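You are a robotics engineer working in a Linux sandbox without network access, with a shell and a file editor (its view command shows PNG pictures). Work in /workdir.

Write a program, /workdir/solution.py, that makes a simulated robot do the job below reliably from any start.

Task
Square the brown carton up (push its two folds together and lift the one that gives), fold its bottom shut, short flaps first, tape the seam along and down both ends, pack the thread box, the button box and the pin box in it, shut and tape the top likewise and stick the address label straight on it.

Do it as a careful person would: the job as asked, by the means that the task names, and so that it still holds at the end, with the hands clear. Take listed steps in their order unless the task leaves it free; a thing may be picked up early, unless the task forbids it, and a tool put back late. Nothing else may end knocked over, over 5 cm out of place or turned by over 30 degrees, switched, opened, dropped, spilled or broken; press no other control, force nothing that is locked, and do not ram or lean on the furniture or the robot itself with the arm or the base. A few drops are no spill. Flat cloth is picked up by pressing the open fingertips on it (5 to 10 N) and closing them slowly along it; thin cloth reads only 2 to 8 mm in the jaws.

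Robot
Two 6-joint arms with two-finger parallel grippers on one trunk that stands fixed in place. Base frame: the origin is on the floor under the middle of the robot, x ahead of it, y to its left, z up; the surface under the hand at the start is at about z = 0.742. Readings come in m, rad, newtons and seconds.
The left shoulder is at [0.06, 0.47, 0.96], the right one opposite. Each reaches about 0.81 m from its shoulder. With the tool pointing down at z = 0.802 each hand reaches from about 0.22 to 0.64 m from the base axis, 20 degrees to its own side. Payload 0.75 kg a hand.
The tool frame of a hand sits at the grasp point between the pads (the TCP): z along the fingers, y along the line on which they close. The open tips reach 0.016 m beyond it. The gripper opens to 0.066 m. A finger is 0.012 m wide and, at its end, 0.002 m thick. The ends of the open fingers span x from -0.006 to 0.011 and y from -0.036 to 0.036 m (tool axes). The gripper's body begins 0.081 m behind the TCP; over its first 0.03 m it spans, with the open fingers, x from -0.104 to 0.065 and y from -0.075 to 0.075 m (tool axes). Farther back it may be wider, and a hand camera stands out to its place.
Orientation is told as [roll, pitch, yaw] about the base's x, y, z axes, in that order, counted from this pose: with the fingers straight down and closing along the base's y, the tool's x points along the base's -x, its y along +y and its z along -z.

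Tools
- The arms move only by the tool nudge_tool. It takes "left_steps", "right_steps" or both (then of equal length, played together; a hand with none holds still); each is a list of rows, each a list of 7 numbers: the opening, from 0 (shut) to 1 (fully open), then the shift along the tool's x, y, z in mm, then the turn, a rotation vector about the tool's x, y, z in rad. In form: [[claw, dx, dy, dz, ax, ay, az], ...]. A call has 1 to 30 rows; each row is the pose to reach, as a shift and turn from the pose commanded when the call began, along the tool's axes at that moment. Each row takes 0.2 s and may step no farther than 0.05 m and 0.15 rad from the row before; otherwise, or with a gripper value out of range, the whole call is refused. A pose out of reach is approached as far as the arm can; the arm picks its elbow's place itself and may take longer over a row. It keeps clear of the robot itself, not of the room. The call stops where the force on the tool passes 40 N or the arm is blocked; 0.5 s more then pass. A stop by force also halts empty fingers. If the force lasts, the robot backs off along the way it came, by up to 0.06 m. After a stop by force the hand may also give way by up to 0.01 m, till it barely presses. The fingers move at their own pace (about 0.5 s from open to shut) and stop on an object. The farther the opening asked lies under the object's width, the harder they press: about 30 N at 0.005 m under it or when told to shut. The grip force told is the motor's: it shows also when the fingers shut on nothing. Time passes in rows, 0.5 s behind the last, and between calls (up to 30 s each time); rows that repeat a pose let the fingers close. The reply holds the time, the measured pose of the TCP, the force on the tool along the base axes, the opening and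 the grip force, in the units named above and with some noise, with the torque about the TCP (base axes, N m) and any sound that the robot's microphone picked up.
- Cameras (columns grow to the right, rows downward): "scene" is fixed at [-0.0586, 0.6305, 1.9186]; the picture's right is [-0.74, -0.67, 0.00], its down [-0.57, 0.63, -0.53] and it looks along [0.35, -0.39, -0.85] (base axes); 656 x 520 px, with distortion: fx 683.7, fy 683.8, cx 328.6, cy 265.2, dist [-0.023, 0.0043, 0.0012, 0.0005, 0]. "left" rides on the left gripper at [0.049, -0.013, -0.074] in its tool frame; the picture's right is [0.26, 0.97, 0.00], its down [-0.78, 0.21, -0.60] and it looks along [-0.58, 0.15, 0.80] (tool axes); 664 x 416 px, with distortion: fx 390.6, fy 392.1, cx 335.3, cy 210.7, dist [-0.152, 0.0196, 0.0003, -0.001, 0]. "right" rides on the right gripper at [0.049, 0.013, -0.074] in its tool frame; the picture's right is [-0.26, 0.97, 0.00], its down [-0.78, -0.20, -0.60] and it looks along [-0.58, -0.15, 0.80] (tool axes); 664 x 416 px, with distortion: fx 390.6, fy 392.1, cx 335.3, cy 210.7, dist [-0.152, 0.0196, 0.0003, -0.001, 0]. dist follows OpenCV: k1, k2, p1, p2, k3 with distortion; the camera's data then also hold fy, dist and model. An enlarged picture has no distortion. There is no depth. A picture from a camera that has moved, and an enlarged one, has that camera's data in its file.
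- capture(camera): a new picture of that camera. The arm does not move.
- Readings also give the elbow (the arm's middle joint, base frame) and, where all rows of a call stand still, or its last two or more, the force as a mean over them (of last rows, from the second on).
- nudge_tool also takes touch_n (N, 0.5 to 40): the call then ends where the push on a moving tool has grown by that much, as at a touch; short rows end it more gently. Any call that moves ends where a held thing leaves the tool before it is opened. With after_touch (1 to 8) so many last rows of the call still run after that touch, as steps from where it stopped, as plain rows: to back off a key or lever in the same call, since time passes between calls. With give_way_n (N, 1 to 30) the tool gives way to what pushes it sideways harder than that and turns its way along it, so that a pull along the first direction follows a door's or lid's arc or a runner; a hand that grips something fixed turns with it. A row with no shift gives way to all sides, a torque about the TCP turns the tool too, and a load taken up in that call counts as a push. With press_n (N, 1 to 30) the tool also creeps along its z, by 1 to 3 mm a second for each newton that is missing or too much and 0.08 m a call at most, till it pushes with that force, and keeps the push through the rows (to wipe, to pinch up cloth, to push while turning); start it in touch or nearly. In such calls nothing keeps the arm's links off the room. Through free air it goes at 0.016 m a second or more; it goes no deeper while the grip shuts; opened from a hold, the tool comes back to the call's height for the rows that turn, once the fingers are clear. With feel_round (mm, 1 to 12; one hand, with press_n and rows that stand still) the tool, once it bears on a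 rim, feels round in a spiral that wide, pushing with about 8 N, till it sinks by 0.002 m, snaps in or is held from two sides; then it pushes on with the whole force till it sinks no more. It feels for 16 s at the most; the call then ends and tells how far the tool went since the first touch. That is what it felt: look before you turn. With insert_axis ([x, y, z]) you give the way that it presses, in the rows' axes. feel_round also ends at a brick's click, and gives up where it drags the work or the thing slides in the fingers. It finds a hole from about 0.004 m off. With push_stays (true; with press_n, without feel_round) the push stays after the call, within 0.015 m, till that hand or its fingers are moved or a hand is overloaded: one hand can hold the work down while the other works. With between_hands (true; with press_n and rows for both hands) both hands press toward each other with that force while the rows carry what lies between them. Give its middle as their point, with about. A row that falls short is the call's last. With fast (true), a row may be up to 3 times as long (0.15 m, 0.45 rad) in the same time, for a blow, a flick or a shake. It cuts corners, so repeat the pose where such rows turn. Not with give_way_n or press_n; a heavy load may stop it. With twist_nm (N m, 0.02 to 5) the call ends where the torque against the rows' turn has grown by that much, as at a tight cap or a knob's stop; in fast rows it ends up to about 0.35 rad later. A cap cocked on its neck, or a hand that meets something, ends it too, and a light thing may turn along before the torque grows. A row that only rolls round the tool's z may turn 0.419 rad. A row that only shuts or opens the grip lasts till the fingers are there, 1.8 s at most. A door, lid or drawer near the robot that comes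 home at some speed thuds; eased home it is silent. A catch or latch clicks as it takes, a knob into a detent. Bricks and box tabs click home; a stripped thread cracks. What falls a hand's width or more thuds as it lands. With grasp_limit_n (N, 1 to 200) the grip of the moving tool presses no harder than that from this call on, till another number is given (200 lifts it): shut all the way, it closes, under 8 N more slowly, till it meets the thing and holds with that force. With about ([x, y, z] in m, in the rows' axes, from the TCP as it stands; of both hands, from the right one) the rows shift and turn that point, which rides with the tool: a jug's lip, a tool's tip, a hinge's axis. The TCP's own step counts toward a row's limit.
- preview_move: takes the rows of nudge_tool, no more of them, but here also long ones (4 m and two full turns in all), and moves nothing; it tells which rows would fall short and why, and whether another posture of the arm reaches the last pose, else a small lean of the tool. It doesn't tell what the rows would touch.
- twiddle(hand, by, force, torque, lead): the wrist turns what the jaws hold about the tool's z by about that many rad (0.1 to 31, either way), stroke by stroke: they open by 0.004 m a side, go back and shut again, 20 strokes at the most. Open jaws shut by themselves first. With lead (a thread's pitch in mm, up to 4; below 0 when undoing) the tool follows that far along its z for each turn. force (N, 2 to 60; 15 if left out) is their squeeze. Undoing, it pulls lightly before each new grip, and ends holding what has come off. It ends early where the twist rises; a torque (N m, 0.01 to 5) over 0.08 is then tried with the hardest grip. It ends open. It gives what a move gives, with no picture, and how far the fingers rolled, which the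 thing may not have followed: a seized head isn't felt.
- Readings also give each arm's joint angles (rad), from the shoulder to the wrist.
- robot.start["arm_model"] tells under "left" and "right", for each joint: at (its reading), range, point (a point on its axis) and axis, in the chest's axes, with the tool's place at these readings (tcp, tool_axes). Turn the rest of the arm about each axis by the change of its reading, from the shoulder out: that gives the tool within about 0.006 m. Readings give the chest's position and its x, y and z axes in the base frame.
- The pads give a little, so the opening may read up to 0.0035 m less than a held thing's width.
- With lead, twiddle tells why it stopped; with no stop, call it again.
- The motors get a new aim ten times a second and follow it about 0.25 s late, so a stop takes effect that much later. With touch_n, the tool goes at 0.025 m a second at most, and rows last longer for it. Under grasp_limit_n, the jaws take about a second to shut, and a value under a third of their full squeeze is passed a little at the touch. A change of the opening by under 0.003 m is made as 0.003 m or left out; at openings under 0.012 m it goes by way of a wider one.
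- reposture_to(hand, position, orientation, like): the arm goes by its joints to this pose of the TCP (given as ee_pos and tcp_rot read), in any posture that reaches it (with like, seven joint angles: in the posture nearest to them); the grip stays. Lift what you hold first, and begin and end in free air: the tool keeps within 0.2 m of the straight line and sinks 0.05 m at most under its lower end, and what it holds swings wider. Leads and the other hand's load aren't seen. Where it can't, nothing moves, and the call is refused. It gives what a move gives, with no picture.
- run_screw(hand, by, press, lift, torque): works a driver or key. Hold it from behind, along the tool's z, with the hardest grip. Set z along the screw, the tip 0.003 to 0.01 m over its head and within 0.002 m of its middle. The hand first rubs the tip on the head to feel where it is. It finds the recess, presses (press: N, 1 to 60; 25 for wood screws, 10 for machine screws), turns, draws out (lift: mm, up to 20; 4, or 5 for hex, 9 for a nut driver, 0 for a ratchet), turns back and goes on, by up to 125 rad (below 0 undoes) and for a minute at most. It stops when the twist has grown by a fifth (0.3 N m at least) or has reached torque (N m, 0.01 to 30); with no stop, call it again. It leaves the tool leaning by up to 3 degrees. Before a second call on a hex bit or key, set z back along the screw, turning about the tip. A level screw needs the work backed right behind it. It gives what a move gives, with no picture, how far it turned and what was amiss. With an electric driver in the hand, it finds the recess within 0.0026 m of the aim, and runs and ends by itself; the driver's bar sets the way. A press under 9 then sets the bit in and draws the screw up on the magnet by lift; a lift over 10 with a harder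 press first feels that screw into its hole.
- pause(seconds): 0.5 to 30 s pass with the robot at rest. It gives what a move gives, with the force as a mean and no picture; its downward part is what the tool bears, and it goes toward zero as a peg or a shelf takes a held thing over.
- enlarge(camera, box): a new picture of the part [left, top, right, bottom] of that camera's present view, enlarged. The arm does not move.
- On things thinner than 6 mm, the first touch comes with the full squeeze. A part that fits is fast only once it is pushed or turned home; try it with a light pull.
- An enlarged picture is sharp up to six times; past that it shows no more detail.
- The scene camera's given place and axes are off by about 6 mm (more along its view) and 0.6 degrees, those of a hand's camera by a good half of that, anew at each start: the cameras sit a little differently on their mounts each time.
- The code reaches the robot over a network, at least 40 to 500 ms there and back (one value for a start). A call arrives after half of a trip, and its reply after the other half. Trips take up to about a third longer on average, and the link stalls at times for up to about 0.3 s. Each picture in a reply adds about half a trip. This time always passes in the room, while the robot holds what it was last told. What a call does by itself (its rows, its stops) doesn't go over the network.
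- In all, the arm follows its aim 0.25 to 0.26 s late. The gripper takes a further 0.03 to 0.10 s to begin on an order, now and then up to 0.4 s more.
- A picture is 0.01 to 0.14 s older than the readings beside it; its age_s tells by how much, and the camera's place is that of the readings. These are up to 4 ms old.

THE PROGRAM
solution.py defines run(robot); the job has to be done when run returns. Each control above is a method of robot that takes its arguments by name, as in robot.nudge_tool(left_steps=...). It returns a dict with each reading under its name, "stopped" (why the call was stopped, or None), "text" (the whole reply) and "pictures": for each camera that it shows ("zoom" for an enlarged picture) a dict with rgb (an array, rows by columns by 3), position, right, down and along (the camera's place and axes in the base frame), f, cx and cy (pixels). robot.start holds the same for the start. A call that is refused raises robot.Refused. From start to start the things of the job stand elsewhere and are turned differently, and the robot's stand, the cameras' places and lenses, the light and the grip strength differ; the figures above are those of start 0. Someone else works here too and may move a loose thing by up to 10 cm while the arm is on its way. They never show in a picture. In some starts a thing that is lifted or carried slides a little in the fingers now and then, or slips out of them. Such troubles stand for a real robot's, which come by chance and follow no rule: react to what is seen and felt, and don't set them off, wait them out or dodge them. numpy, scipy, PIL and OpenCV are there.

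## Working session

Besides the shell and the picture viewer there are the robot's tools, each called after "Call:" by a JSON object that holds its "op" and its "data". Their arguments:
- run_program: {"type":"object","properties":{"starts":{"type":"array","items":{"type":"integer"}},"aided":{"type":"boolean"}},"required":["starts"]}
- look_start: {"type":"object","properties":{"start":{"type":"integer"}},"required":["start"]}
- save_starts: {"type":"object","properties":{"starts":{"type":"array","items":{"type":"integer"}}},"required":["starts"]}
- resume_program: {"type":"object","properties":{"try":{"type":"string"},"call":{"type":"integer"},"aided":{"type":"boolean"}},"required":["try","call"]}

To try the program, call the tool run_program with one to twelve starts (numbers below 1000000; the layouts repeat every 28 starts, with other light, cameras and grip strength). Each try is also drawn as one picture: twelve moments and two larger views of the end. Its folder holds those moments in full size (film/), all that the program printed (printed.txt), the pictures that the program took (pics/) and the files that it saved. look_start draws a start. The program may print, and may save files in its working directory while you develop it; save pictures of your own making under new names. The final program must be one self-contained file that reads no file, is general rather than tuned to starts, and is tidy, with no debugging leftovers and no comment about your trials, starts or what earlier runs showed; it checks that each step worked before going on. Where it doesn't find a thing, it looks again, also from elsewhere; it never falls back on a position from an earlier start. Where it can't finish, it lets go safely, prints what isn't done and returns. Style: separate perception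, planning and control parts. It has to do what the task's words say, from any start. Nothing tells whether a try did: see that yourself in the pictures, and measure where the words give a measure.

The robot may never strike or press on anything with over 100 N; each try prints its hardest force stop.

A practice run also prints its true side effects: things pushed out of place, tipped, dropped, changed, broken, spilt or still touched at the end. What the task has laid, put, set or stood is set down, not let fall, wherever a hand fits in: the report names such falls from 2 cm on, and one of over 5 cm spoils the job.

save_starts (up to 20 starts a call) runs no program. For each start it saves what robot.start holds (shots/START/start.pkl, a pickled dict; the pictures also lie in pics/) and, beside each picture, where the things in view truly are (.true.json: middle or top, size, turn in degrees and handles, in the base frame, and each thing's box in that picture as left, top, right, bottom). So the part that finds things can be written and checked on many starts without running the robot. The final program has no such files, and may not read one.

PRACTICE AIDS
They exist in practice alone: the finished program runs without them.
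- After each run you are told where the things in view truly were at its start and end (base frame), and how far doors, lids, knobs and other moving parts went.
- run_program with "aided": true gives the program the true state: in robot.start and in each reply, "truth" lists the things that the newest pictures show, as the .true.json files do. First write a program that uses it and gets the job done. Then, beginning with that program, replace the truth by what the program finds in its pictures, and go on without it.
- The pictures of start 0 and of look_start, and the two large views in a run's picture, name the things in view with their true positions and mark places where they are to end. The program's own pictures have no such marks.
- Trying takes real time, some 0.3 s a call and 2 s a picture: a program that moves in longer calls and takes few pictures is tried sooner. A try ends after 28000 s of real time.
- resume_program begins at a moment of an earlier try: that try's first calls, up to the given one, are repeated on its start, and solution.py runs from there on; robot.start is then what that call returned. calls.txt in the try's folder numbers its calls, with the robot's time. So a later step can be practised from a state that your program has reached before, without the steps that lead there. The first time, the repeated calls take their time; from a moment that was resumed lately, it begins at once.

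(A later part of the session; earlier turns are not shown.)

```bash
cd /workdir; cat dev/plan.py; cat dev/steps.py; cat dev/exp_label.py; cat dev/fake.py
```

```text
from lib import *
def _rot(axis,a):
    c,s=np.cos(a),np.sin(a); M=np.zeros((len(a),3,3)); i,j=(axis+1)%3,(axis+2)%3
    M[:,axis,axis]=1; M[:,i,i]=M[:,j,j]=c; M[:,j,i]=s; M[:,i,j]=-s; return M
def hand_balls(side,g):
    h=.033*g; B=[]
    for s in (-1,1): B+=[(.003,s*(h+.001),.011,.006),(.002,s*(h+.003),-.002,.010),(.002,s*(h+.005),-.018,.014),(.001,s*(h+.008),-.038,.02),(0,s*(h+.008),-.06,.024)]
    B+=[(x,y,-.093,.019) for x in (-.016,.017) for y in (-.062,-.031,0,.031,.062)]
    B+=[(.05,-.013 if side=='left' else .013,-.082,.019),(-.096,0,-.116,.031),(-.056,0,-.11,.025)]+[(0,0,z,.042) for z in (-.135,-.168,-.2)]
    return A(B)
def balls(side,Q,g,extra=None):
    Q=np.atleast_2d(Q); S=SH[side]; Ra=_rot(2,Q[:,0]); E=S+.3058*(Ra@_rot(1,Q[:,1]+.196))[:,:,2]; F=Ra@_rot(1,Q[:,1]+Q[:,2]); W=E+.3*F[:,:,2]
    R=F@_rot(2,Q[:,3])@_rot(1,Q[:,4])@_rot(2,Q[:,5]); P=W+.2*R[:,:,2]; H=hand_balls(side,g)
    if extra is not None: H=np.vstack([H,extra])
    t=np.linspace(0,.85,7)[None,:,None]
    return np.concatenate([P[:,None]+np.einsum('nij,kj->nki',R,H[:,:3]),E[:,None]+t*(W-E)[:,None]],1),np.r_[H[:,3],np.full(7,.036)]
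def gaps(C,r,boxes):
    out={}
    for k,(c,half,R) in boxes.items():
        d=np.abs((C-c)@R)-half; out[k]=(np.linalg.norm(np.maximum(d,0),axis=-1)+np.minimum(d.max(-1),0)-r).min(-1)
    return out
FIXED={'table':(A([.7,0,.542]),A([.5,1.2,.2]),np.eye(3)),'stand':(A([-.022,0,.633]),A([.2,.7,.2]),np.eye(3))}
def room(b,skip=()):
    B=dict(FIXED); B.update(b.mem.get('boxes',{})); return {k:v for k,v in B.items() if k not in skip}
def note(b):
    """truth -> boxes"""
    B=b.mem.setdefault('boxes',{'poster':(A([.9,0,.9]),A([.15,.3,.16]),np.eye(3))}); T=b.truth(); pts=[]
    for n,t in T.items():
        if n in('thread box','button box','pin box','label feeder','blue tape gun') and 'size' in t: B[n]=(A(t['centre']),A(t['size'])/2+(.02,.02,0 ) * A(n=='label feeder'),Rz(t['yaw']))
        if 'carton' in n and 'pivot' in t:
            c,p,ax=A(t['centre']),A(t['pivot']),unit(t['axis']); d=c-p; d-=ax*(d@ax); L=np.linalg.norm(d); d/=L
            w=.048 if 'wall' in n else .1 if ('front' in n or 'back' in n) else .068
            B[n]=(c,A([L,w,.002]),np.column_stack([d,ax,np.cross(d,ax)]))
    if 'brown carton' in T:
        t=T['brown carton']; u=Rz(t['yaw'])[:,0]; f=T.get('brown carton front top flap') or T.get('brown carton front bottom flap')
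        if f: d=A(f['pivot'])-t['centre']; d=unit(d-u*(d@u)); B['brown carton front wall']=(A(t['centre']),A([.1,.048,.002]),np.column_stack([u,d,np.cross(u,d)]))
    return B
def other(h): return 'left' if h=='right' else 'right'
def clear(b,h,Q,g,boxes,extra=None,oq=None,name=False):
    C,r=balls(h,Q,g,extra); G=gaps(C,r,boxes); o=other(h); C2,r2=balls(o,b.q(o) if oq is None else oq,b.grip[o],b.mem.get('held'+o))
    G['arm']=(np.linalg.norm(C[:,:,None]-C2[:,None],axis=-1)-r[:,None]-r2).min((1,2))
    if name: return sorted((int(1000*v.min()),k.replace('brown carton ','')) for k,v in G.items())[:3]
    return np.min(list(G.values()),0)
QLO=LO+.08; QHI=HI-.06; QLO[4]=.2; QLO[0],QHI[0]=-1.9,1.9; QLO[2]=.3
def ikp(h,p,R):
    q=ik(h,p,R,A([0,0,0,0,1.,0]))
    if q is None: return None
    if q[4]<0: q[3:]=q[3]+np.pi,-q[4],q[5]+np.pi
    q[3:]=(q[3:]+np.pi)%(2*np.pi)-np.pi; return q
WQ=A([.5,.5,.4,.2,.25,.12])
def route(b,h,p,R,g=None,skip=(),room_m=.025,seed=0):
    g=b.grip[h] if g is None else g; gg=max(g,b.grip[h]); B=room(b,skip); ex=b.mem.get('held'+h)
    q0=ik(h,*b.aim[h],b.q(h)); q1=ikp(h,p,R)
    if q1 is None or (q1<LO).any() or (q1>HI).any(): raise RuntimeError(f'{h} goal unreachable {p} {q1}')
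    c0,c1=clear(b,h,A([q0,q1]),gg,B,ex); rng=np.random.default_rng(seed); up=b.mem.get('up'+h)
    dist=lambda a,c: np.linalg.norm((a-c)*WQ,axis=-1)
    def free(a,c):
        Q=np.linspace(a,c,int(dist(a,c)/.012)+2)
        need=np.minimum(room_m,np.minimum(c0-.002+.15*dist(Q,q0),c1-.002+.15*dist(Q,q1))); return (clear(b,h,Q,gg,B,ex)>=need).all() and (up is None or min((fk(h,x)[1]@up[0])[2] for x in Q[::3])>up[1])
    path=[q0,q1]
    if not free(q0,q1):
        trees=[([q0],[-1]),([q1],[-1])]; path=None
        for it in range(3000):
            (N,par),(M,pm)=trees[it%2],trees[1-it%2]
            x=np.clip(q0+(q1-q0)*rng.random()+rng.normal(size=6)*(.06+it/4000)/WQ,QLO,QHI); i=dist(A(N),x).argmin(); x=N[i]+(x-N[i])*min(1,.12/dist(x,N[i]))
            if not free(N[i],x): continue
            N.append(x); par.append(i); j=dist(A(M),x).argmin()
            if free(x,M[j]):
                def back(N,par,i): return [] if i<0 else back(N,par,par[i])+[N[i]]
                path=back(N,par,len(N)-1)+back(M,pm,j)[::-1]; path=path[::-1] if it%2 else path; break
        if path is None: raise RuntimeError(f'{h} no route {c0} {c1} {clear(b,h,A([q0]),gg,B,ex,name=True)} {clear(b,h,A([q1]),gg,B,ex,name=True)}')
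        for it in range(40):
            i,j=np.sort(rng.integers(0,len(path)-1,2))
            if i==j: continue
            x=path[i]+(path[i+1]-path[i])*rng.random()*(it%2); y=path[j+1]+(path[j]-path[j+1])*rng.random()*(it%2)
            if free(x,y): path=path[:i+1]+[x,y]*(it%2)+path[j+1:]
    Q=[x for a,c in zip(path,path[1:]) for x in np.linspace(a,c,int(max(dist(a,c)/.03,np.abs(a-c).max()/.12))+2)[1:]]
    return b.go(**{h:[(*fk(h,x),g) for x in Q]},v=.04,w=.14)
def check(b,tag,skip=(),**W):
    """log joint margins and clearances of pose lists"""
    Q={}
    for h,L in W.items():
        q=ikp(h,*L[0][:2]); Q[h]=[]
        for x in L:
            q=ik(h,*x[:2],q) if q is not None else None
            if q is None: log('   check',tag,h,'UNREACHABLE',x[0]); return
            Q[h].append(q)
        Q[h]=A(Q[h])
    for h,L in W.items():
        g=L[-1][2] if len(L[-1])>2 and L[-1][2] is not None else b.grip[h]
        log('   check',tag,h,'margin',min((Q[h]-LO).min(),(HI-Q[h]).min()).round(2),'pitch',np.abs(Q[h][:,4]).min().round(2),clear(b,h,Q[h],g,room(b,skip),b.mem.get('held'+h),Q.get(other(h)),name=True))
def carton(b):
    """truth of the standing carton: centre at hinge height of the upper flaps, u, v(=Z x u), which flaps are up"""
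    b.cap(); note(b); T=b.truth(); W=[A(T[k]['centre']) for k in ('brown carton','brown carton back wall')]
    C=(W[0]+W[1])/2; u=Rz((T['brown carton']['yaw']+150)%180-150)[:,0]; return C+.048*Z,u,np.cross(Z,u)
def head(n): return np.degrees(np.arctan2(n[1],n[0]))
def within(h,T,R,off=(0,0,.016),reach=.583):
    """leans R about the tool point off, which is at T, till the wrist is in reach"""
    for i in range(60):
        a=-R@(A(off)+[0,0,.2]); w=T+a-SH[h]
        if np.linalg.norm(w)<=reach: break
        R=rv(unit(np.cross(w,a))*.015)@R
    return R
def padpose(h,H,n,ang,r,tilt,g,lean=0,off=.002,roll=None):
    """outer fingertip on a flap hinged at H, folding toward n"""
    t=np.radians(ang); R=rv(np.radians(lean)*n)@ori(head(n),tilt,roll or (-90 if h=='left' else 90)); o=A([.003,-.033*g*np.sign(R[:,1]@n),.016])
    T=H+r*(np.sin(t)*n+np.cos(t)*Z)+off*(-np.cos(t)*n+np.sin(t)*Z); R=within(h,T,R,o)
    return T-R@o,R,g
CAM={'left':(A([.049,-.013,-.074]),np.column_stack([[.26,.97,0],[-.78,.21,-.6],[-.58,.15,.8]])),'right':(A([.049,.013,-.074]),np.column_stack([[-.26,.97,0],[-.78,-.2,-.6],[-.58,-.15,.8]]))}
def view(b,h,T,d,dist=.25,g=None):
    """brings the hand camera to look at T roughly along d"""
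    rng=np.random.default_rng(0); o,M=CAM[h]; M=rv(lg(M)); q0=b.q(h); Q=[]; cost=[]
    for i in range(400):
        n=rng.normal(size=3)*.2; a=unit(unit(d)+n); Rc=zy(a,rng.normal(size=3)); R=Rc@M.T; k=rng.uniform(.8,1.4); q=ikp(h,T-a*dist*k-R@o,R)
        if q is not None and (q>QLO).all() and (q<QHI).all(): Q.append(q); cost.append(np.linalg.norm((q-q0)*WQ)*.5+np.linalg.norm(a-unit(d))*2+abs(k-1))
    c=A(cost)+9*(clear(b,h,A(Q),b.grip[h] if g is None else g,room(b),b.mem.get('held'+h))<.03)
    route(b,h,*fk(h,Q[c.argmin()]),g); return b.cap(h)
from plan import *
def st(b,tag,pic=False,rad=.17):
    b.zoom(A([.43,0,.88]),rad) if pic else b.cap(); b.show(tag); b.angles(); note(b)
FAKE=os.getcwd()=='/tmp/fake'
def frame(b):
    if FAKE and 'C' in b.mem: return b.mem['C']
    return carton(b)
def stand_up(b,C,yaw):
    a,u,v,th,_=tube(b); note(b)
    if FAKE: a,u,v,th=A([.4647,.18,.7454]),-Y,X,83
    roof=a+.05*u+.14*wall(u,th); R=zy(v,Z); G=tip(roof-.033*v,R)
    route(b,'left',G-.11*v,R,.5); b.settle('left')
    b.go(left=(G,R),v=.02); b.go(left=(G,R,0),hold=3); b.go(left=(G+.07*Z,R),v=.02)
    u=Rz(yaw)[:,0]; v=np.cross(Z,u); R2=zy(-Z,v); G2=tip(C+.07*v-.033*u+.151*Z,R2)
    P=lerp((G+.07*Z,R),(G2+.025*Z,R2),2); b.go(left=[(P[0][0]+.03*Z,P[0][1]),P[1]]); b.settle('left')
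    b.go(left=(G2+.005*Z,R2),v=.01)
    b.go(left=(None,None,.4),hold=3); b.go(left=[(G2+.04*Z,rv(-.25*v)@R2),(G2+.11*Z,rv(-.5*v)@R2)])
    b.mem['C']=(C+.167*Z,u,v)
def short_flaps(b,end='bottom'):
    C,u,v=frame(b); N={'left':u,'right':-u}; LEAN={'left':0,'right':-11}
    SK=[f'brown carton {h} {end} flap' for h in SH]
    def at(h,ang,r,tilt,g,F=0):
        t=np.radians(ang); n=N[h]
        return (*padpose(h,C-.1017*n-.004*Z+.02*v,n,ang,r,tilt,g,LEAN[h]),F*(np.cos(t)*n-np.sin(t)*Z))
    def both(L,**k):
        W={h:[at(h,*a) for a in L] for h in SH}; check(b,str(L[-1]),SK,**W); b.go(**W,**k)
    for h in SH: route(b,h,*at(h,-12,.088,22,.7)[:3])
    b.settle('left','right'); both([(-16,.055,22,.7)]); st(b,'ready')
    both([(0,.053,22,.7),(20,.053,22,.7,3),(45,.052,22,.7,4)],v=.01); st(b,'45')
    both([(70,.05,22,.5,4),(90,.046,22,.2,4),(115,.042,20,0,5),(135,.04,15,0,5),(160,.036,12,0,6)],v=.01); b.call('pause',seconds=15); st(b,'deep',1)
    both([(135,.04,15,0,3),(110,.04,20,0,0),(80,.04,22,0),(45,.06,22,0),(20,.11,22,0)]); st(b,'back',1)
def long_flaps(b,end='bottom'):
    C,u,v=frame(b); N={'left':-v,'right':v}; LEAN={'left':-22,'right':0}
    SK=[f'brown carton {h} {end} flap' for h in ('front','back','left','right')]
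    def at(h,ang,r,tilt,g,F=0):
        t=np.radians(ang); n=N[h]
        return (*padpose(h,C-.0717*n,n,ang,r,tilt,g,LEAN[h]),F*(np.cos(t)*n-np.sin(t)*Z))
    def both(L,**k):
        W={h:[at(h,*a) for a in L] for h in SH}; check(b,str(L[-1]),SK,**W); b.go(**W,**k)
    for h in SH: route(b,h,*at(h,-10,.095,30,.7)[:3])
    b.settle('left','right'); both([(-16,.052,30,.7)]); st(b,'ready')
    both([(0,.05,30,.7),(25,.05,30,.7,4)],v=.01); st(b,'25',1); both([(45,.05,35,.5,5)],v=.01); st(b,'45')
    both([(70,.048,38,.3,5),(92,.045,38,.1,6)],v=.01); b.call('pause',seconds=12); st(b,'90',1)
    both([(70,.048,38,.1,2),(40,.05,35,.1,0),(10,.08,35,.1)]); st(b,'back',1)
GR=A([[.753,.049,.6562],[.0721,-.9974,-.0082],[.654,.0535,-.7546]]); GR=rv(lg(GR)); GP=A([.1635,.0568,.1197])
GUNBALLS=A([[0,0,0,.03],[-.009,.025,0,.03],[-.05,.02,0,.035],[-.104,.058,0,.062],[-.18,.035,0,.03],[-.27,.033,0,.022]])
def gun_at(b,P,w,beta): R=gunR(w,beta)@b.mem['gR'].T; return P-R@b.mem['gp'],R
def hold_gun(b,gR,gp):
    b.mem['gR'],b.mem['gp']=gR,gp; b.mem['atright']=gp; b.mem['upright']=(gR[:,2],-.25); LOAD['right']=(.45,gp+gR@[-.11,.05,0]); b.mem['heldright']=np.c_[gp+GUNBALLS[:,:3]@gR.T,GUNBALLS[:,3]]
def gun_state(b,tag,learn=False):
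    b.cap(); T=b.truth(); t=T.get('blue tape gun'); b.show(tag,'right'); p,R=b.pose('right'); b.angles()
    if t and not FAKE:
        P,Q=gun_pose(t,R@b.mem['gR']); C,u,v=b.mem['C']
        log('      roller uvz',(A([u,v,Z])@(P-C)*1000).round(),'inhand',np.degrees(lg(b.mem['gR'].T@R.T@Q)).round(0),'axis',np.degrees(A([u,Z])@Q[:,2]).round(),'beta',np.degrees(np.arctan2(-Q[2,0],Q[:,0]@u)).round(),[(k,x['centre'],x.get('size')) for k,x in T.items() if 'tape' in k and 'gun' not in k])
        if learn: hold_gun(b,R.T@Q,R.T@(P-p))
def take_gun(b,G,yaw):
    R=ori(yaw,24,180); P=G+Rz(yaw)@[-.052,-.0175,0]; P[2]=.762
    route(b,'right',P+.07*Z,R,.6); b.go(right=(P+.02*Z,R)); b.settle('right'); b.go(right=(P,R),v=.01); b.go(right=(None,None,0),hold=4); b.mem['gunhome']=(P,R)
    LOAD['right']=(.45,A([.05,0,.03])); b.by('right',.15*Z,v=.005); hold_gun(b,GR,GP-.01*GR[:,0]); b.mem['boxes'].pop('blue tape gun',0)
def hold_both(b,s=-.04,F=9):
    C,u,v=b.mem['C']; R=ori(head(u),45,0); P=tip(C+s*u+.003*Z,R)
    route(b,'left',P+.06*Z,R,1.); b.settle('left'); b.go(left=[(P+.03*Z,R,1,0*Z),(P,R,1,-5*Z),(P,R,1,-F*Z)],v=.01)
def put_gun(b):
    P,R=b.mem['gunhome']; route(b,'right',P+.15*Z,R); b.mem['atright']=np.zeros(3); b.go(right=(P+.11*Z,R),v=.01); b.go(right=(P,R),v=.005); LOAD['right']=(0,np.zeros(3)); b.mem.pop('atright'); b.mem.pop('heldright'); b.mem.pop('upright')
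    b.go(right=(P,R,.6),hold=3); b.go(right=(P+.08*Z,R)); b.cap(); note(b)
def vpose(h,H,phi,th,opt,g=.7,F=0,out=0):
    """open jaws round a vertical edge; phi: heading of the diagonal from left to right, th: turn about it"""
    d=Rz(phi)[:,0]; n=d if h=='left' else -d; Q=rv(np.radians(th)*d)
    roll,t0,t1,off=opt; c=np.cos(np.radians(th)); R=Rz(off)@Q@ori(head(n),90-(90-(t0 if c>0 else t1))*c,roll)
    return tip(H-n*(.1265-.033*g+out),R),R,g,F*n
def flip_path(H0,phi0,H1,phi1,sgn,rolls,F=8):
    K=[(H0+(0,0,z),phi0,0) for z in (0,.02,.04,.06)]
    top=.742+.185
    for t in np.linspace(0,1,19)[1:]:
        H=H0+(H1-H0)*t; H[2]=np.interp(t,[0,.15,.5,.75,1],[H0[2]+.06,top,top,top-.02,H1[2]+.07]); K.append((H,phi0+(phi1-phi0)*t,sgn*180*t))
    K+=[(H1+(0,0,z),phi1,sgn*180) for z in (.045,.02,0)]
    return {h:[vpose(h,H,p,t,rolls[h],F=F) for H,p,t in K] for h in SH}
def pack(b,name,su,th0,th1,zmin,e=.018,dp=.014,pic=True):
    C,u,v=frame(b); b.cap(); t=b.truth()[name]; L,W,Hh=t['size']; c=A(t['centre']); az=head(c-SH['left']); best=None
    for hd in (t['yaw'],t['yaw']+180):
        for th in range(th0,20,3):
            Rb=Rz(hd); R=ori(hd,th,0); P=tip(c+Rb@[L/2-e,0,Hh/2-dp],R); q=ikp('left',P+.06*Z,R)
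            if q is not None and q[2]>.5 and abs(q[5])<2.9:
                cost=th+3*abs(q[5])
                if best is None or cost<best[0]: best=(cost,Rb,R,P,th)
                break
    _,Rb,R,P,th0=best
    route(b,'left',P+.06*Z,R,1.); b.go(left=(P+.035*Z,R)); b.settle('left'); b.go(left=(P,R),v=.01); b.go(left=(P,R,0),hold=6,grasp_limit_n=12); b.show('gripped','left')
    b.go(left=[(P+.03*Z,R),(P+.06*Z,R)],v=.015); b.mem['boxes'].pop(name)
    oc,oR=R.T@(c-P),R.T@Rb; b.mem['heldleft']=A([[*(oc+oR@[s*(L/2-.025),0,0]),.038] for s in (-1,1)])
    def at(z,pitch,k):
        R=Rz(head(v))@Rx(-25*su*k)@ori(0,pitch,0); P=C+.034*v+su*k*.05*u; P[2]=z; return P,R
    P1,R1=at(0,th1,1); z1=max(zmin,.749-(R1@oc)[2]+np.abs((R1@oR)[2])@[L/2,W/2,Hh/2]); log(name,'th0',th0,'tcp z',z1,'touch',.749-(R1@oc)[2]+np.abs((R1@oR)[2])@[L/2,W/2,Hh/2])
    route(b,'left',*at(1.01,th1+15,0)); b.settle('left')
    def S(tag):
        b.zoom(C,.17) if pic else b.cap(); b.show(tag,'left'); b.angles(); t=b.truth().get(name)
        if t: log('      box uvz',(A([u,v,Z])@(A(t['centre'])-C)*1000).round(),t['yaw'],t['tilt'])
    b.go(left=[at(.93,th1,0),at(.87,th1-5,0)],v=.02); S('in')
    b.go(left=[at(.845,th1-3,.3),at(z1+.008,th1,1),at(z1,th1,1)],v=.008,w=.06); S('down'); b.go(left=(None,None,min(1,(W+.012)/.066)),hold=3); b.mem.pop('heldleft')
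    b.go(left=[at(z1+.025,th1,.8),at(.88,th1,.3),at(.95,th1+10,0)],v=.02); S('out')
def drag(b,C1,yaw1,h='left'):
    C,u,v=frame(b); n=max(2,int(abs(yaw1-head(u))/10)+1); W=[]
    for t in np.linspace(0,1,n):
        w=Rz(head(u)+(yaw1-head(u))*t)[:,0]; R=ori(head(w),0,-90); P=C+(A([*C1,C[2]])-C)*t-.0983*w+.025*Z; W.append((P,R))
    P,R=W[0]; check(b,'drag',[k for k in room(b) if 'carton' in k],left=W); route(b,h,P+.075*Z,R,.7); b.settle(h); b.go(left=(P,R),v=.015); b.go(left=(P,R,0),hold=4,grasp_limit_n=200)
    b.go(left=[(P+.004*Z,R) for P,R in W],v=.012,w=.06); b.go(left=W[-1]); b.go(left=(None,None,.6),hold=2); b.by(h,.08*Z); st(b,'dragged',1)
    if FAKE: b.mem['C']=(A([*C1,C[2]]),w,np.cross(Z,w)); b.mem['boxes']={k:x for k,x in b.mem['boxes'].items() if 'carton' not in k}
def tape(b):
    C,u,v=b.mem['C']; w=head(v)
    def at(s,z,be,F=(0,0)): return (*gun_at(b,C+s*u+z*Z,w,be),0,F[0]*u+F[1]*Z)
    def G(tag,L,pic=0,learn=False,**k):
        check(b,tag,[k for k in room(b) if 'carton' in k],right=L); b.go(right=L,v=.006,w=.05,**k); gun_state(b,tag,learn)
        if pic: b.zoom(C-.03*u,.17)
    route(b,'right',*at(.16,.03,80)[:2]); gun_state(b,'carried',True); G('near',[at(.14,-.045,88)],0,True); G('near',[at(.13,-.05,88)],1,True); b.save('near')
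    G('wall',[at(.118,-.05,88),at(.116,-.05,88,(-7,0)),at(.116,-.002,88,(-7,0))],hold=2)
    G('corner',[at(.115,.008,88,(-4,0)),at(.112,.022,86,(-1,0))])
    G('in',[at(.088,.022,84)])
    G('top',[at(.085,.014,82,(0,-12)),at(.02,.014,80,(0,-12))],1)
    b.go(left=(None,None,1,0*Z)); b.by('left',.06*Z)
    R=within('left',C+.055*v+.05*Z,ori(head(-v),40,-90)); P=tip(C+.055*v+.003*Z,R)
    route(b,'left',P+.05*Z,R,0); b.settle('left'); b.go(left=[(P+.02*Z,R,0,0*Z),(P,R,0,-5*Z),(P,R,0,-16*Z)],v=.01)
    G('far',[at(-.085,.014,70,(0,-12))]); G('turn',[at(-.088,.015,30,(0,-3))]); b.save('turn')
    G('round',[at(-.104,.013,27,(0,-6)),at(-.111,.007,25,(3,-5)),at(-.114,-.006,22,(6,-3))])
    G('down',[at(-.114,-.02,20,(7,0)),at(-.114,-.045,20,(7,0))])
    G('cut',[at(-.114,-.045,50,(6,0))],1); G('up',[at(-.135,-.045,56),at(-.135,.03,70)])
    b.go(left=(None,None,0,0*Z)); b.by('left',.06*Z); route(b,'left',A([.35,.4,1.0]),R0); G('back',[at(-.1,.05,70),at(.1,.05,60)],1)
def lab(b,tag,P,rad=.1):
    b.zoom(P,rad); b.show(tag,'right'); t=b.truth().get('address label'); log('     ',t and {k:t[k] for k in ('centre','yaw','tilt','size','foot_top_z')})
def take_label(b,c,yaw,t=50,depth=.014,roll=90):
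    l=Rz(yaw+90)[:,0]; R=ori(head(l),90-t,roll); P=tip(c-(.05-depth)*l,R)
    check(b,'label',right=[(P,R,1.)]); route(b,'right',P+.05*Z,R,1.); b.settle('right'); b.cap('right'); b.go(right=(P,R),v=.01); b.settle('right'); lab(b,'at',c); b.cap('right')
    b.go(right=(P,R,.3),hold=2); lab(b,'half',c); b.go(right=(P,R,0),hold=4); lab(b,'shut',c); b.cap('right')
    return P,R,l
import sys; sys.path.insert(0,'/workdir/dev')
from steps import *
def run(robot):
    b=Bot(robot,'/workdir/runs/056_start15/laid.pkl'); C,u,v=b.mem['C']; C=C+.002*Z
    def at(s,z,t,g=0): R=ori(head(u)+4,90-t,-90); return tip(C+s*u-.03*v+z*Z,R),R,g
    def G(tag,L,**k):
        check(b,tag,right=L); b.go(right=L,v=.004,w=.06,**k); lab(b,tag,C,.13); b.angles()
    a=C-.022*v; R=within('left',a+.05*Z+.04*u,ori(head(-v),40,-90)); on=lambda s,z,F=0: (tip(a+s*u+z*Z,R),R,0,-F*Z)
    route(b,'left',*on(-.005,.05)[:3],room_m=.012); b.settle('left'); b.go(left=[on(-.005,.02),on(-.005,0,4),on(-.005,0,12)],v=.01); check(b,'l',left=[on(-.005,0)]); lab(b,'held',C,.13); b.show('')
    G('open',[at(-.031,.010,22,.15)],hold=3)
    for s in (-.04,-.05,-.06,-.07): G(f'back{s}',[at(s,.010,22,.15)])
    b.cap('right'); b.save('free')
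    b.go(left=on(-.04,0,8),v=.005); lab(b,'wipe',C,.13); G('up',[at(-.085,.05,30,.15)]); b.go(left=on(.042,0,8),v=.005); b.go(left=on(.042,0,0)); b.go(left=on(.042,.06,0)); lab(b,'end',C,.13)
"""dry run: python3 dev/fake.py START  (no physics but the table)"""
import sys,os,pickle,json,runpy
os.makedirs('/tmp/fake',exist_ok=True); os.chdir('/tmp/fake')
for f in ('log.txt','trace.pkl'):
    if os.path.exists(f): os.remove(f)
sys.path.insert(0,'/workdir/dev')
from lib import *
import lib
class Robot:
    class Refused(Exception): pass
    def __init__(s,n):
        s.start=pickle.load(open(f'/workdir/shots/{n}/start.pkl','rb')); s.T=json.load(open(f'/workdir/shots/{n}/pics/000_scene.true.json'))['things']
        s.T+=[dict(name='blue tape gun',centre=[.583,-.398,.769],yaw=109.,tilt=0,size=[.3,.12,.054],handles=[[0.63,-0.481,0.769]])]*(n==15); s.start['truth']=s.T; s.r=dict(s.start); s.cmd={h:(A(s.r[h+'_ee_pos']),R0) for h in SH}
        s.q={h:ik(h,*s.cmd[h]) for h in SH}
    def _set(s,h,p,R,g=None):
        q=ik(h,p,R,s.q[h])
        if q is None: return
        s.q[h]=q; p,R=fk(h,q+grav(h,q)/KP); p[2]=max(p[2],.742-.016*R[2,2]); q=ik(h,p,R,q)
        if q is None: return
        s.r[h+'_ee_pos']=list(p); s.r[h+'_tcp_rot']=list(to_rpy(R)); s.r[h+'_joint angles']=list(np.insert(q*(A([-1,1,1,-1,1,-1]) if h=='left' else 1),2,0))
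        if g is not None: s.r[h+'_grip_width']=.066*g
    def _out(s): return dict(s.r,text='',stopped=None,pictures={})
    def nudge_tool(s,left_steps=None,right_steps=None,**k):
        for h,rows in (('left',left_steps),('right',right_steps)):
            if rows:
                p,R=s.cmd[h]
                for w in rows: s.cmd[h]=(p+R@A(w[1:4])/1000,R@rv(w[4:])); s._set(h,*s.cmd[h],w[0])
        return s._out()
    def reposture_to(s,hand,position,orientation,**k):
        s.cmd[hand]=(A(position),from_rpy(orientation)); s.q[hand]=ik(hand,*s.cmd[hand]); s._set(hand,*s.cmd[hand]); return s._out()
    def pause(s,**k): return s._out()
    def capture(s,camera): return dict(s._out(),pictures=s.start['pictures'])
    def enlarge(s,camera,box): return dict(s._out(),pictures={'zoom':s.start['pictures'][camera]})
_i=Bot.__init__
def _init(s,robot,state=None):
    _i(s,robot,state)
    if state:
        for h in SH: robot.cmd[h]=s.cmd[h]; robot.q[h]=ik(h,*s.aim[h]); robot._set(h,*s.cmd[h],s.grip[h])
        s.last=robot._out()
        fn=os.path.join(os.path.dirname(state),os.path.basename(state)[:-4]+'.truth')
        if os.path.exists(fn): robot.r['truth']=pickle.load(open(fn,'rb'))
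Bot.__init__=_init
runpy.run_path('/workdir/solution.py')['run'](Robot(int(sys.argv[1]) if len(sys.argv)>1 else 15)); print('dry run ok')
```

Call:
{"op": "run_program", "data": {"starts": [15], "aided": true}}

```text
start 15: the program ran to its end; ended at 235 s after 147 calls; force stops 0; side effects: none; picture: runs/058_start15/film.png
truly, at the start (base frame, m): brown carton middle [0.463, 0.07, 0.744], turned -90.0 degrees; thread box middle [0.415, 0.301, 0.757], turned -29.0 degrees; brown carton inside top [0.421, 0.07, 0.815], turned -90.0 degrees; button box middle [0.637, 0.262, 0.756], turned -46.0 degrees; pin box middle [0.379, 0.451, 0.753], turned -121.0 degrees; address label middle [0.354, -0.325, 0.815], turned -98.0 degrees; brown carton back bottom flap middle [0.378, -0.07, 0.753], turned to 0.0 degrees (shut 90.0, open 0.0); brown carton left bottom flap middle [0.383, 0.1, 0.75], turned to 0.0 degrees (shut 90.0, open 0.0); brown carton front bottom flap middle [0.379, 0.07, 0.744], turned to 0.0 degrees (shut 90.0, open 0.0); brown carton back wall middle [0.462, -0.07, 0.753], turned to 178.0 degrees (shut 90.0, open 0.0); brown carton left wall middle [0.463, 0.1, 0.75], turned to 2.0 degrees (shut 90.0, open 0.0); brown carton left top flap middle [0.543, 0.099, 0.75], turned to 0.0 degrees (shut 90.0, open 0.0); brown carton back top flap middle [0.546, -0.071, 0.753], turned to 0.0 degrees (shut 90.0, open 0.0); brown carton front top flap middle [0.547, 0.069, 0.744], turned to 0.0 degrees (shut 90.0, open 0.0); label feeder middle [0.386, -0.329, 0.777], turned -98.0 degrees
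truly, at the end (base frame, m): brown carton middle [0.463, 0.07, 0.744], turned -90.0 degrees; thread box middle [0.415, 0.301, 0.757], turned -29.0 degrees; brown carton inside top [0.421, 0.07, 0.815], turned -90.0 degrees; button box middle [0.637, 0.262, 0.756], turned -46.0 degrees; pin box middle [0.379, 0.451, 0.753], turned -121.0 degrees; address label middle [0.354, -0.325, 0.815], turned -98.0 degrees; label feeder middle [0.386, -0.329, 0.777], turned -98.0 degrees
truly, parts that move: brown carton back bottom flap turns from 90 (shut) to 0 (open) degrees: 0 at the start, 0 to 0 on the way, 0 at the end; brown carton left bottom flap turns from 90 (shut) to 0 (open) degrees: 0 at the start, 0 to 0 on the way, 0 at the end; brown carton front bottom flap turns from 90 (shut) to 0 (open) degrees: 0 at the start, 0 to 0 on the way, 0 at the end; brown carton back wall turns from 90 (shut) to 0 (open) degrees: 178 at the start, 178 to 178 on the way, 178 at the end; brown carton left wall turns from 90 (shut) to 0 (open) degrees: 2 at the start, 2 to 2 on the way, 2 at the end; brown carton left top flap turns from 90 (shut) to 0 (open) degrees: 0 at the start, 0 to 0 on the way, 0 at the end; brown carton back top flap turns from 90 (shut) to 0 (open) degrees: 0 at the start, 0 to 0 on the way, 0 at the end; brown carton front top flap turns from 90 (shut) to 0 (open) degrees: 0 at the start, 0 to 0 on the way, 0 at the end
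```

```bash
cd /workdir; ls -la runs/058_start15 | head -20; ls runs/058_start15/pics | wc -l; cat runs/058_start15/log.txt | head -20; python3 - <<'E'
import pickle,numpy as np
D=pickle.load(open('runs/058_start15/data.pkl','rb'))
print(len(D),[d['h'] for d in D].count('left'))
p=D[0]['pic']; print({k:(v if k!='rgb' else v.shape) for k,v in p.items()})
p=D[-1]['pic']; print({k:(v if k!='rgb' else v.shape) for k,v in p.items()})
print(D[0]['r'].keys())
import cv2
I=[cv2.resize(d['pic']['rgb'],(332,208),interpolation=cv2.INTER_AREA) for d in D[::2]][:35]
M=np.vstack([np.hstack(I[i*5:i*5+5]) for i in range(len(I)//5)])
cv2.imwrite('view/a.png',M[...,::-1])
E
```

```text
total 59892
drwxr-xr-x  4 agent agent     4096 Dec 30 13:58 .
drwxr-xr-x 58 agent agent     4096 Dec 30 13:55 ..
-rw-r--r--  1 agent agent     2998 Jan  1  1970 calls.txt
-rw-r--r--  1 agent agent 59540052 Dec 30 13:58 data.pkl
drwxr-xr-x  2 agent agent     4096 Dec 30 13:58 film
-rw-r--r--  1 agent agent  1328120 Jan  1  1970 film.png
-rw-r--r--  1 agent agent        0 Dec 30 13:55 log.txt
drwxr-xr-x  2 agent agent     4096 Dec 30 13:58 pics
-rw-r--r--  1 agent agent        0 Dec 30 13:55 printed.txt
-rw-r--r--  1 agent agent     1433 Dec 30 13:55 solution.py
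-rw-r--r--  1 agent agent   426216 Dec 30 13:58 trace.pkl
148
70 32
{'position': array([0.2655, 0.1714, 0.9636]), 'right': array([ 0.1763,  0.9603, -0.2162]), 'down': array([ 0.8824, -0.0569,  0.4669]), 'along': array([ 0.4361, -0.273 , -0.8574]), 'f': 390.6, 'cx': 335.3, 'cy': 210.7, 'fy': 392.1, 'dist': array([-0.152 ,  0.0196,  0.0003, -0.001 ,  0.    ]), 'model': 'radial', 'age_s': 0.028, 'rgb': (416, 664, 3)}
{'position': array([0.4352, 0.7721, 1.5016]), 'right': array([-0.998 , -0.0635,  0.    ]), 'down': array([-0.0485,  0.7616, -0.6462]), 'along': array([ 0.041 , -0.6449, -0.7631]), 'f': 2231.3, 'cx': 78.1, 'cy': 557.7, 'age_s': 0.022, 'rgb': (521, 656, 3)}
dict_keys(['stopped', 'text', 'time_s', 'left_ee_pos', 'left_tcp_rot', 'left_contact_force', 'left_wrist_torque', 'left_grip_width', 'left_finger_force', 'left_joint angles', 'left_elbow', 'right_ee_pos', 'right_tcp_rot', 'right_contact_force', 'right_wrist_torque', 'right_grip_width', 'right_finger_force', 'right_joint angles', 'right_elbow', "left joints allow a turn about the tool's z of", 'chest position', 'chest axes', 'truth'])
```

View /workdir/view/a.png

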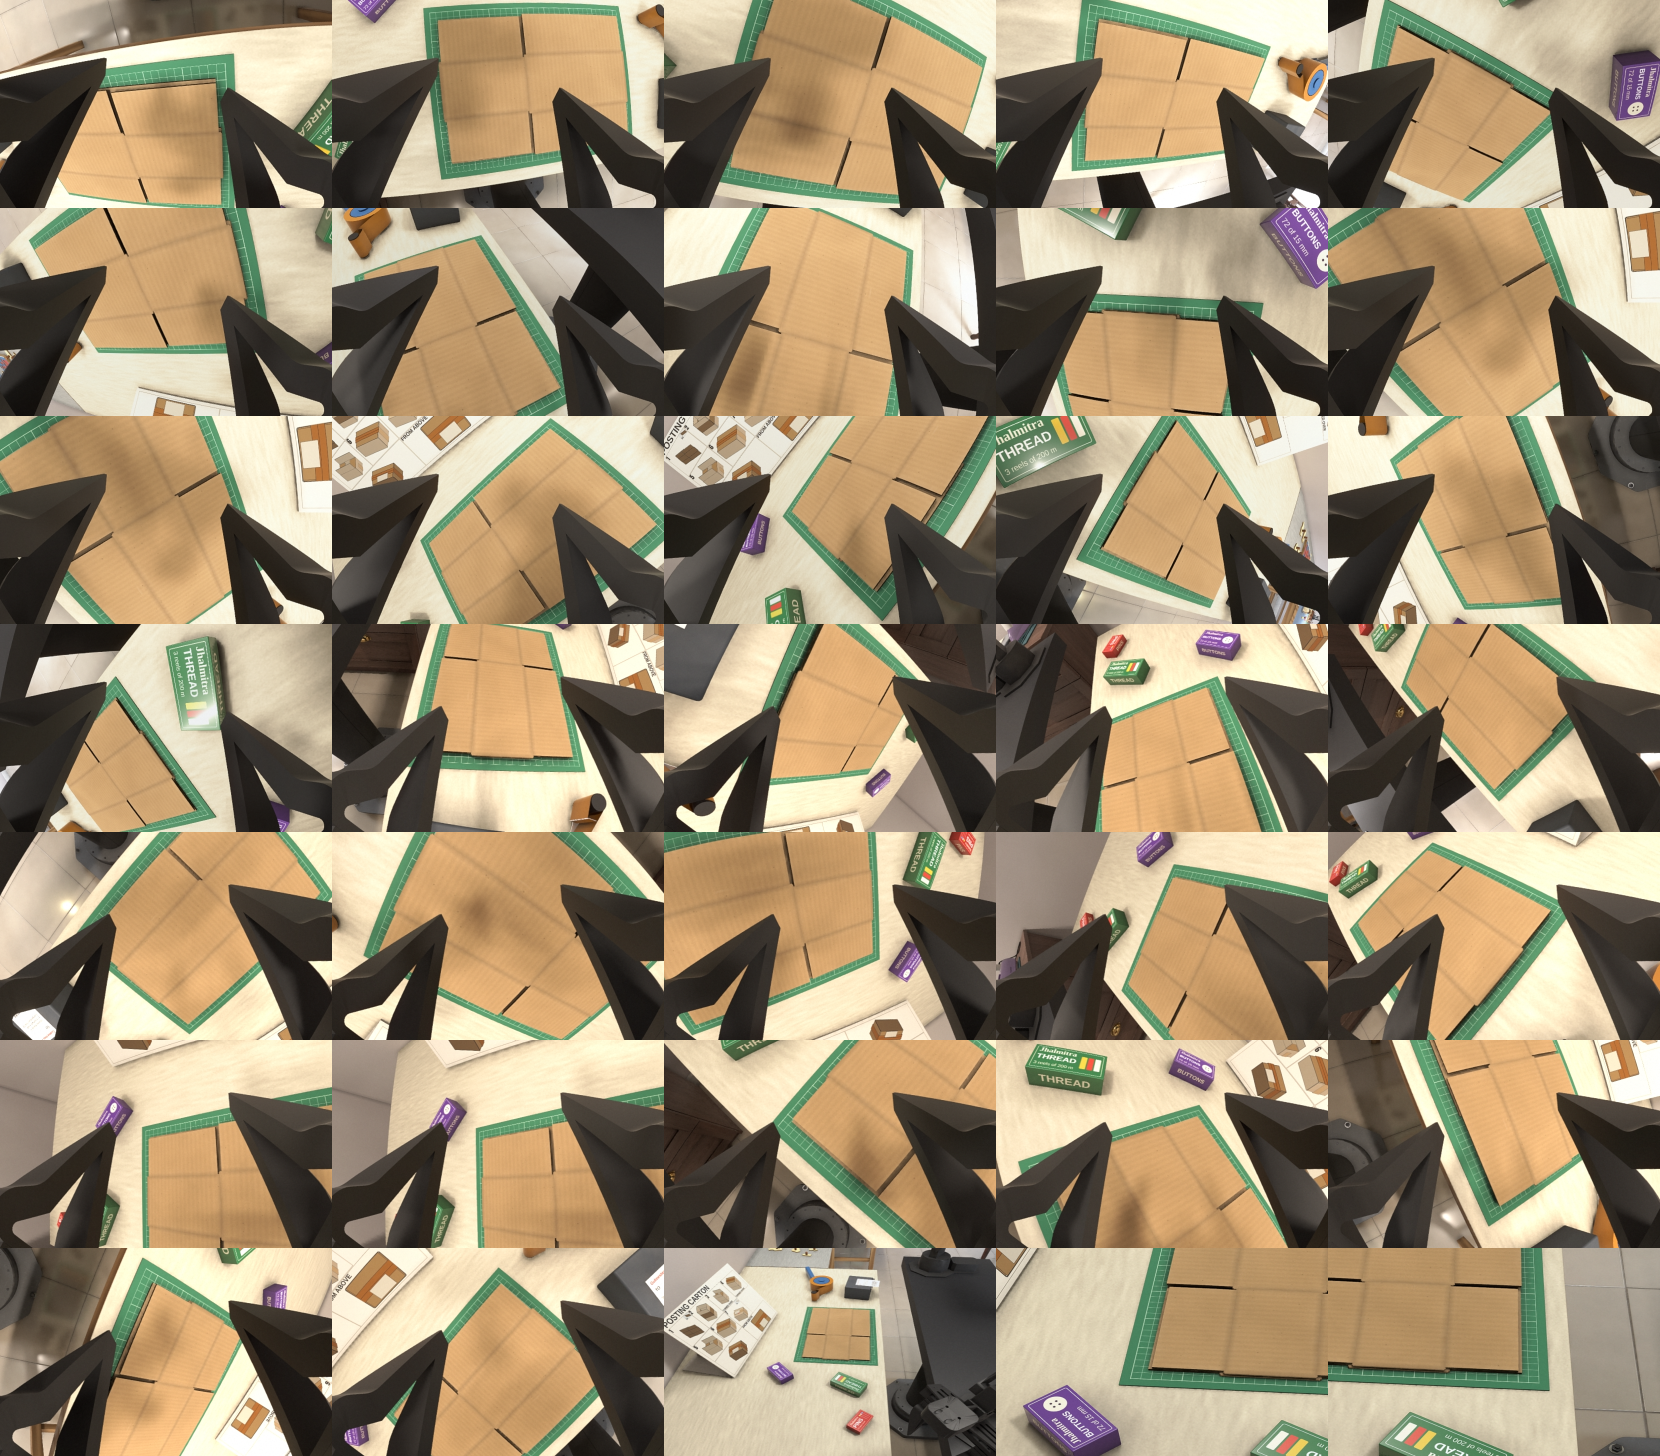

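```bash
cd /workdir; cat dev/rect.py; python3 - <<'E'
import pickle,numpy as np,cv2,json
D=pickle.load(open('runs/058_start15/data.pkl','rb'))
p=D[65]['pic']
s=2500
xs=np.arange(0.28,0.65,1/s); ys=np.arange(0.25,-0.25,-1/s)
Yg,Xg=np.meshgrid(ys,xs[::-1]); P=np.dstack([Xg,Yg,np.full_like(Xg,.742)])-p['position']
z=P@p['along']; u=p['f']*(P@p['right'])/z+p['cx']; v=p['f']*(P@p['down'])/z+p['cy']
cv2.imwrite('view/a.png',cv2.remap(p['rgb'],u.astype('f4'),v.astype('f4'),cv2.INTER_CUBIC)[...,::-1])
for n in range(28):
    T={t['name']:t for t in json.load(open(f'shots/{n}/pics/000_scene.true.json'))['things']}
    print(n,[ (k[:6],T[k]['centre'][2]) for k in ('brown carton','thread box','label feeder') if k in T],end=' | ')
print(json.load(open(f'shots/3/pics/000_scene.true.json'))['things'][0])
E
```

```text
import json,sys,numpy as np,cv2
def cam(f):
    c=json.load(open(f[:-4]+'.json')); c={k:(np.array(v) if isinstance(v,list) else v) for k,v in c.items()}; c['rgb']=cv2.imread(f); return c
def proj(c,P):
    d=P-c['position']; z=d@c['along']; x=d@c['right']/z; y=d@c['down']/z
    if c.get('dist') is not None:
        k1,k2,p1,p2,k3=c['dist']; r=x*x+y*y; k=1+k1*r+k2*r*r+k3*r**3; x,y=x*k+2*p1*x*y+p2*(r+2*x*x),y*k+p1*(r+2*y*y)+2*p2*x*y
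    return np.stack([c['f']*x+c['cx'],c.get('fy',c['f'])*y+c['cy']],-1)
def rect(c,O,a,b,w,h,res,grid=.01):
    i,j=np.meshgrid(np.arange(-w,w,res),np.arange(h,-h,-res)); uv=proj(c,O+i[...,None]*a+j[...,None]*b).astype('f4')
    im=cv2.remap(c['rgb'],uv[...,0],uv[...,1],cv2.INTER_LINEAR)
    if grid:
        for t in np.arange(-40,41):
            x=int(round((t*grid+w)/res)); y=int(round((h-t*grid)/res)); col=(0,0,255) if t==0 else (0,0,0) if t%5==0 else (110,110,110)
            if 0<=x<im.shape[1]: im[::3,x]=col
            if 0<=y<im.shape[0]: im[y,::3]=col
    return im
0 [('brown ', 0.744), ('thread', 0.758), ('label ', 0.777)] | 1 [('brown ', 0.744), ('thread', 0.757), ('label ', 0.777)] | 2 [('brown ', 0.744), ('thread', 0.757), ('label ', 0.777)] | 3 [('brown ', 0.744), ('thread', 0.757), ('label ', 0.777)] | 4 [('brown ', 0.744), ('thread', 0.757)] | 5 [('brown ', 0.744), ('thread', 0.757), ('label ', 0.777)] | 6 [('brown ', 0.744), ('thread', 0.757), ('label ', 0.777)] | 7 [('brown ', 0.744), ('thread', 0.757), ('label ', 0.777)] | 8 [('brown ', 0.744), ('thread', 0.757), ('label ', 0.777)] | 9 [('brown ', 0.744), ('thread', 0.757)] | 10 [('brown ', 0.744), ('thread', 0.757), ('label ', 0.777)] | 11 [('brown ', 0.744), ('thread', 0.757), ('label ', 0.777)] | 12 [('brown ', 0.744), ('thread', 0.757), ('label ', 0.777)] | 13 [('brown ', 0.744), ('thread', 0.757), ('label ', 0.777)] | 14 [('brown ', 0.744), ('thread', 0.757), ('label ', 0.777)] | 15 [('brown ', 0.744), ('thread', 0.757), ('label ', 0.777)] | 16 [('brown ', 0.744), ('thread', 0.757), ('label ', 0.777)] | 17 [('brown ', 0.744), ('thread', 0.757), ('label ', 0.777)] | 18 [('brown ', 0.744), ('thread', 0.757), ('label ', 0.777)] | 19 [('brown ', 0.744), ('thread', 0.757)] | 20 [('brown ', 0.744), ('thread',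 0.757), ('label ', 0.777)] | 21 [('brown ', 0.744), ('thread', 0.757)] | 22 [('brown ', 0.744), ('thread', 0.757), ('label ', 0.777)] | 23 [('brown ', 0.744), ('thread', 0.757), ('label ', 0.777)] | 24 [('brown ', 0.744), ('thread', 0.757), ('label ', 0.777)] | 25 [('brown ', 0.744), ('thread', 0.757), ('label ', 0.777)] | 26 [('brown ', 0.744), ('thread', 0.757), ('label ', 0.777)] | 27 [('brown ', 0.744), ('thread', 0.757), ('label ', 0.777)] | {'name': 'brown carton', 'centre': [0.391, 0.113, 0.744], 'size': [0.2, 0.096, 0.004], 'yaw': -76.0, 'tilt': 0, 'foot_top_z': [0.742, 0.745], 'box': [288, 325, 333, 343]}
```

View /workdir/view/a.png

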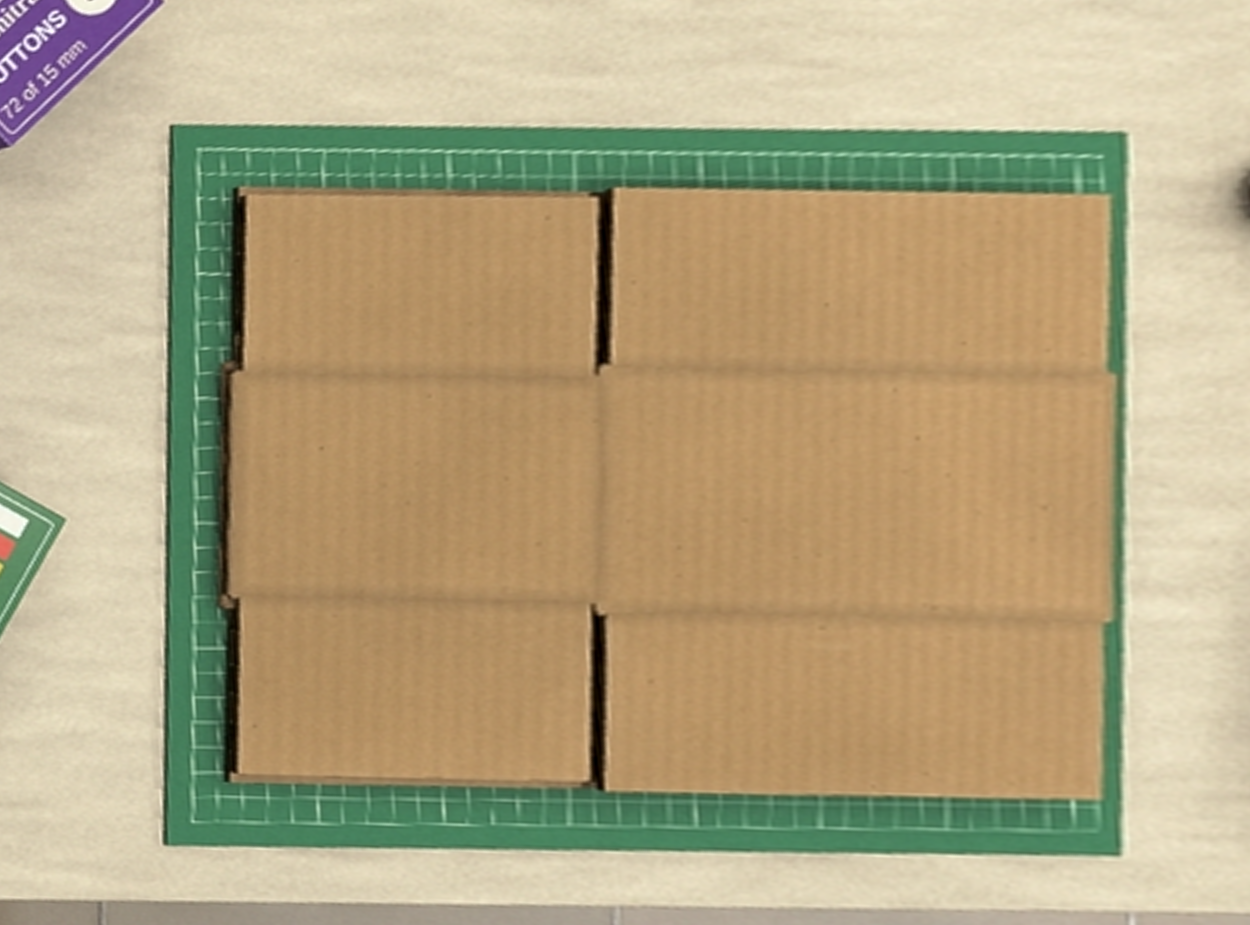

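```bash
cd /workdir; python3 - <<'E'
import pickle,numpy as np,cv2,json
I=[]
for n in range(28):
    p=pickle.load(open(f'shots/{n}/start.pkl','rb'))['pictures']['scene']
    s=330
    xs=np.arange(0.15,0.85,1/s); ys=np.arange(0.65,-0.6,-1/s)
    Yg,Xg=np.meshgrid(ys,xs[::-1]); P=np.dstack([Xg,Yg,np.full_like(Xg,.742)])-p['position']
    z=P@p['along']; x=P@p['right']/z; y=P@p['down']/z; k=1+p['dist'][0]*(x*x+y*y) if 'dist' in p else 1
    im=cv2.remap(p['rgb'],(p['f']*x*k+p['cx']).astype('f4'),(p['f']*y*k+p['cy']).astype('f4'),cv2.INTER_LINEAR); cv2.putText(im,str(n),(3,18),0,.6,(255,0,0),2); I.append(im)
cv2.imwrite('view/a.png',np.vstack([np.hstack(I[i*4:i*4+4]) for i in range(7)])[...,::-1])
E
```

```text
(no output)
```

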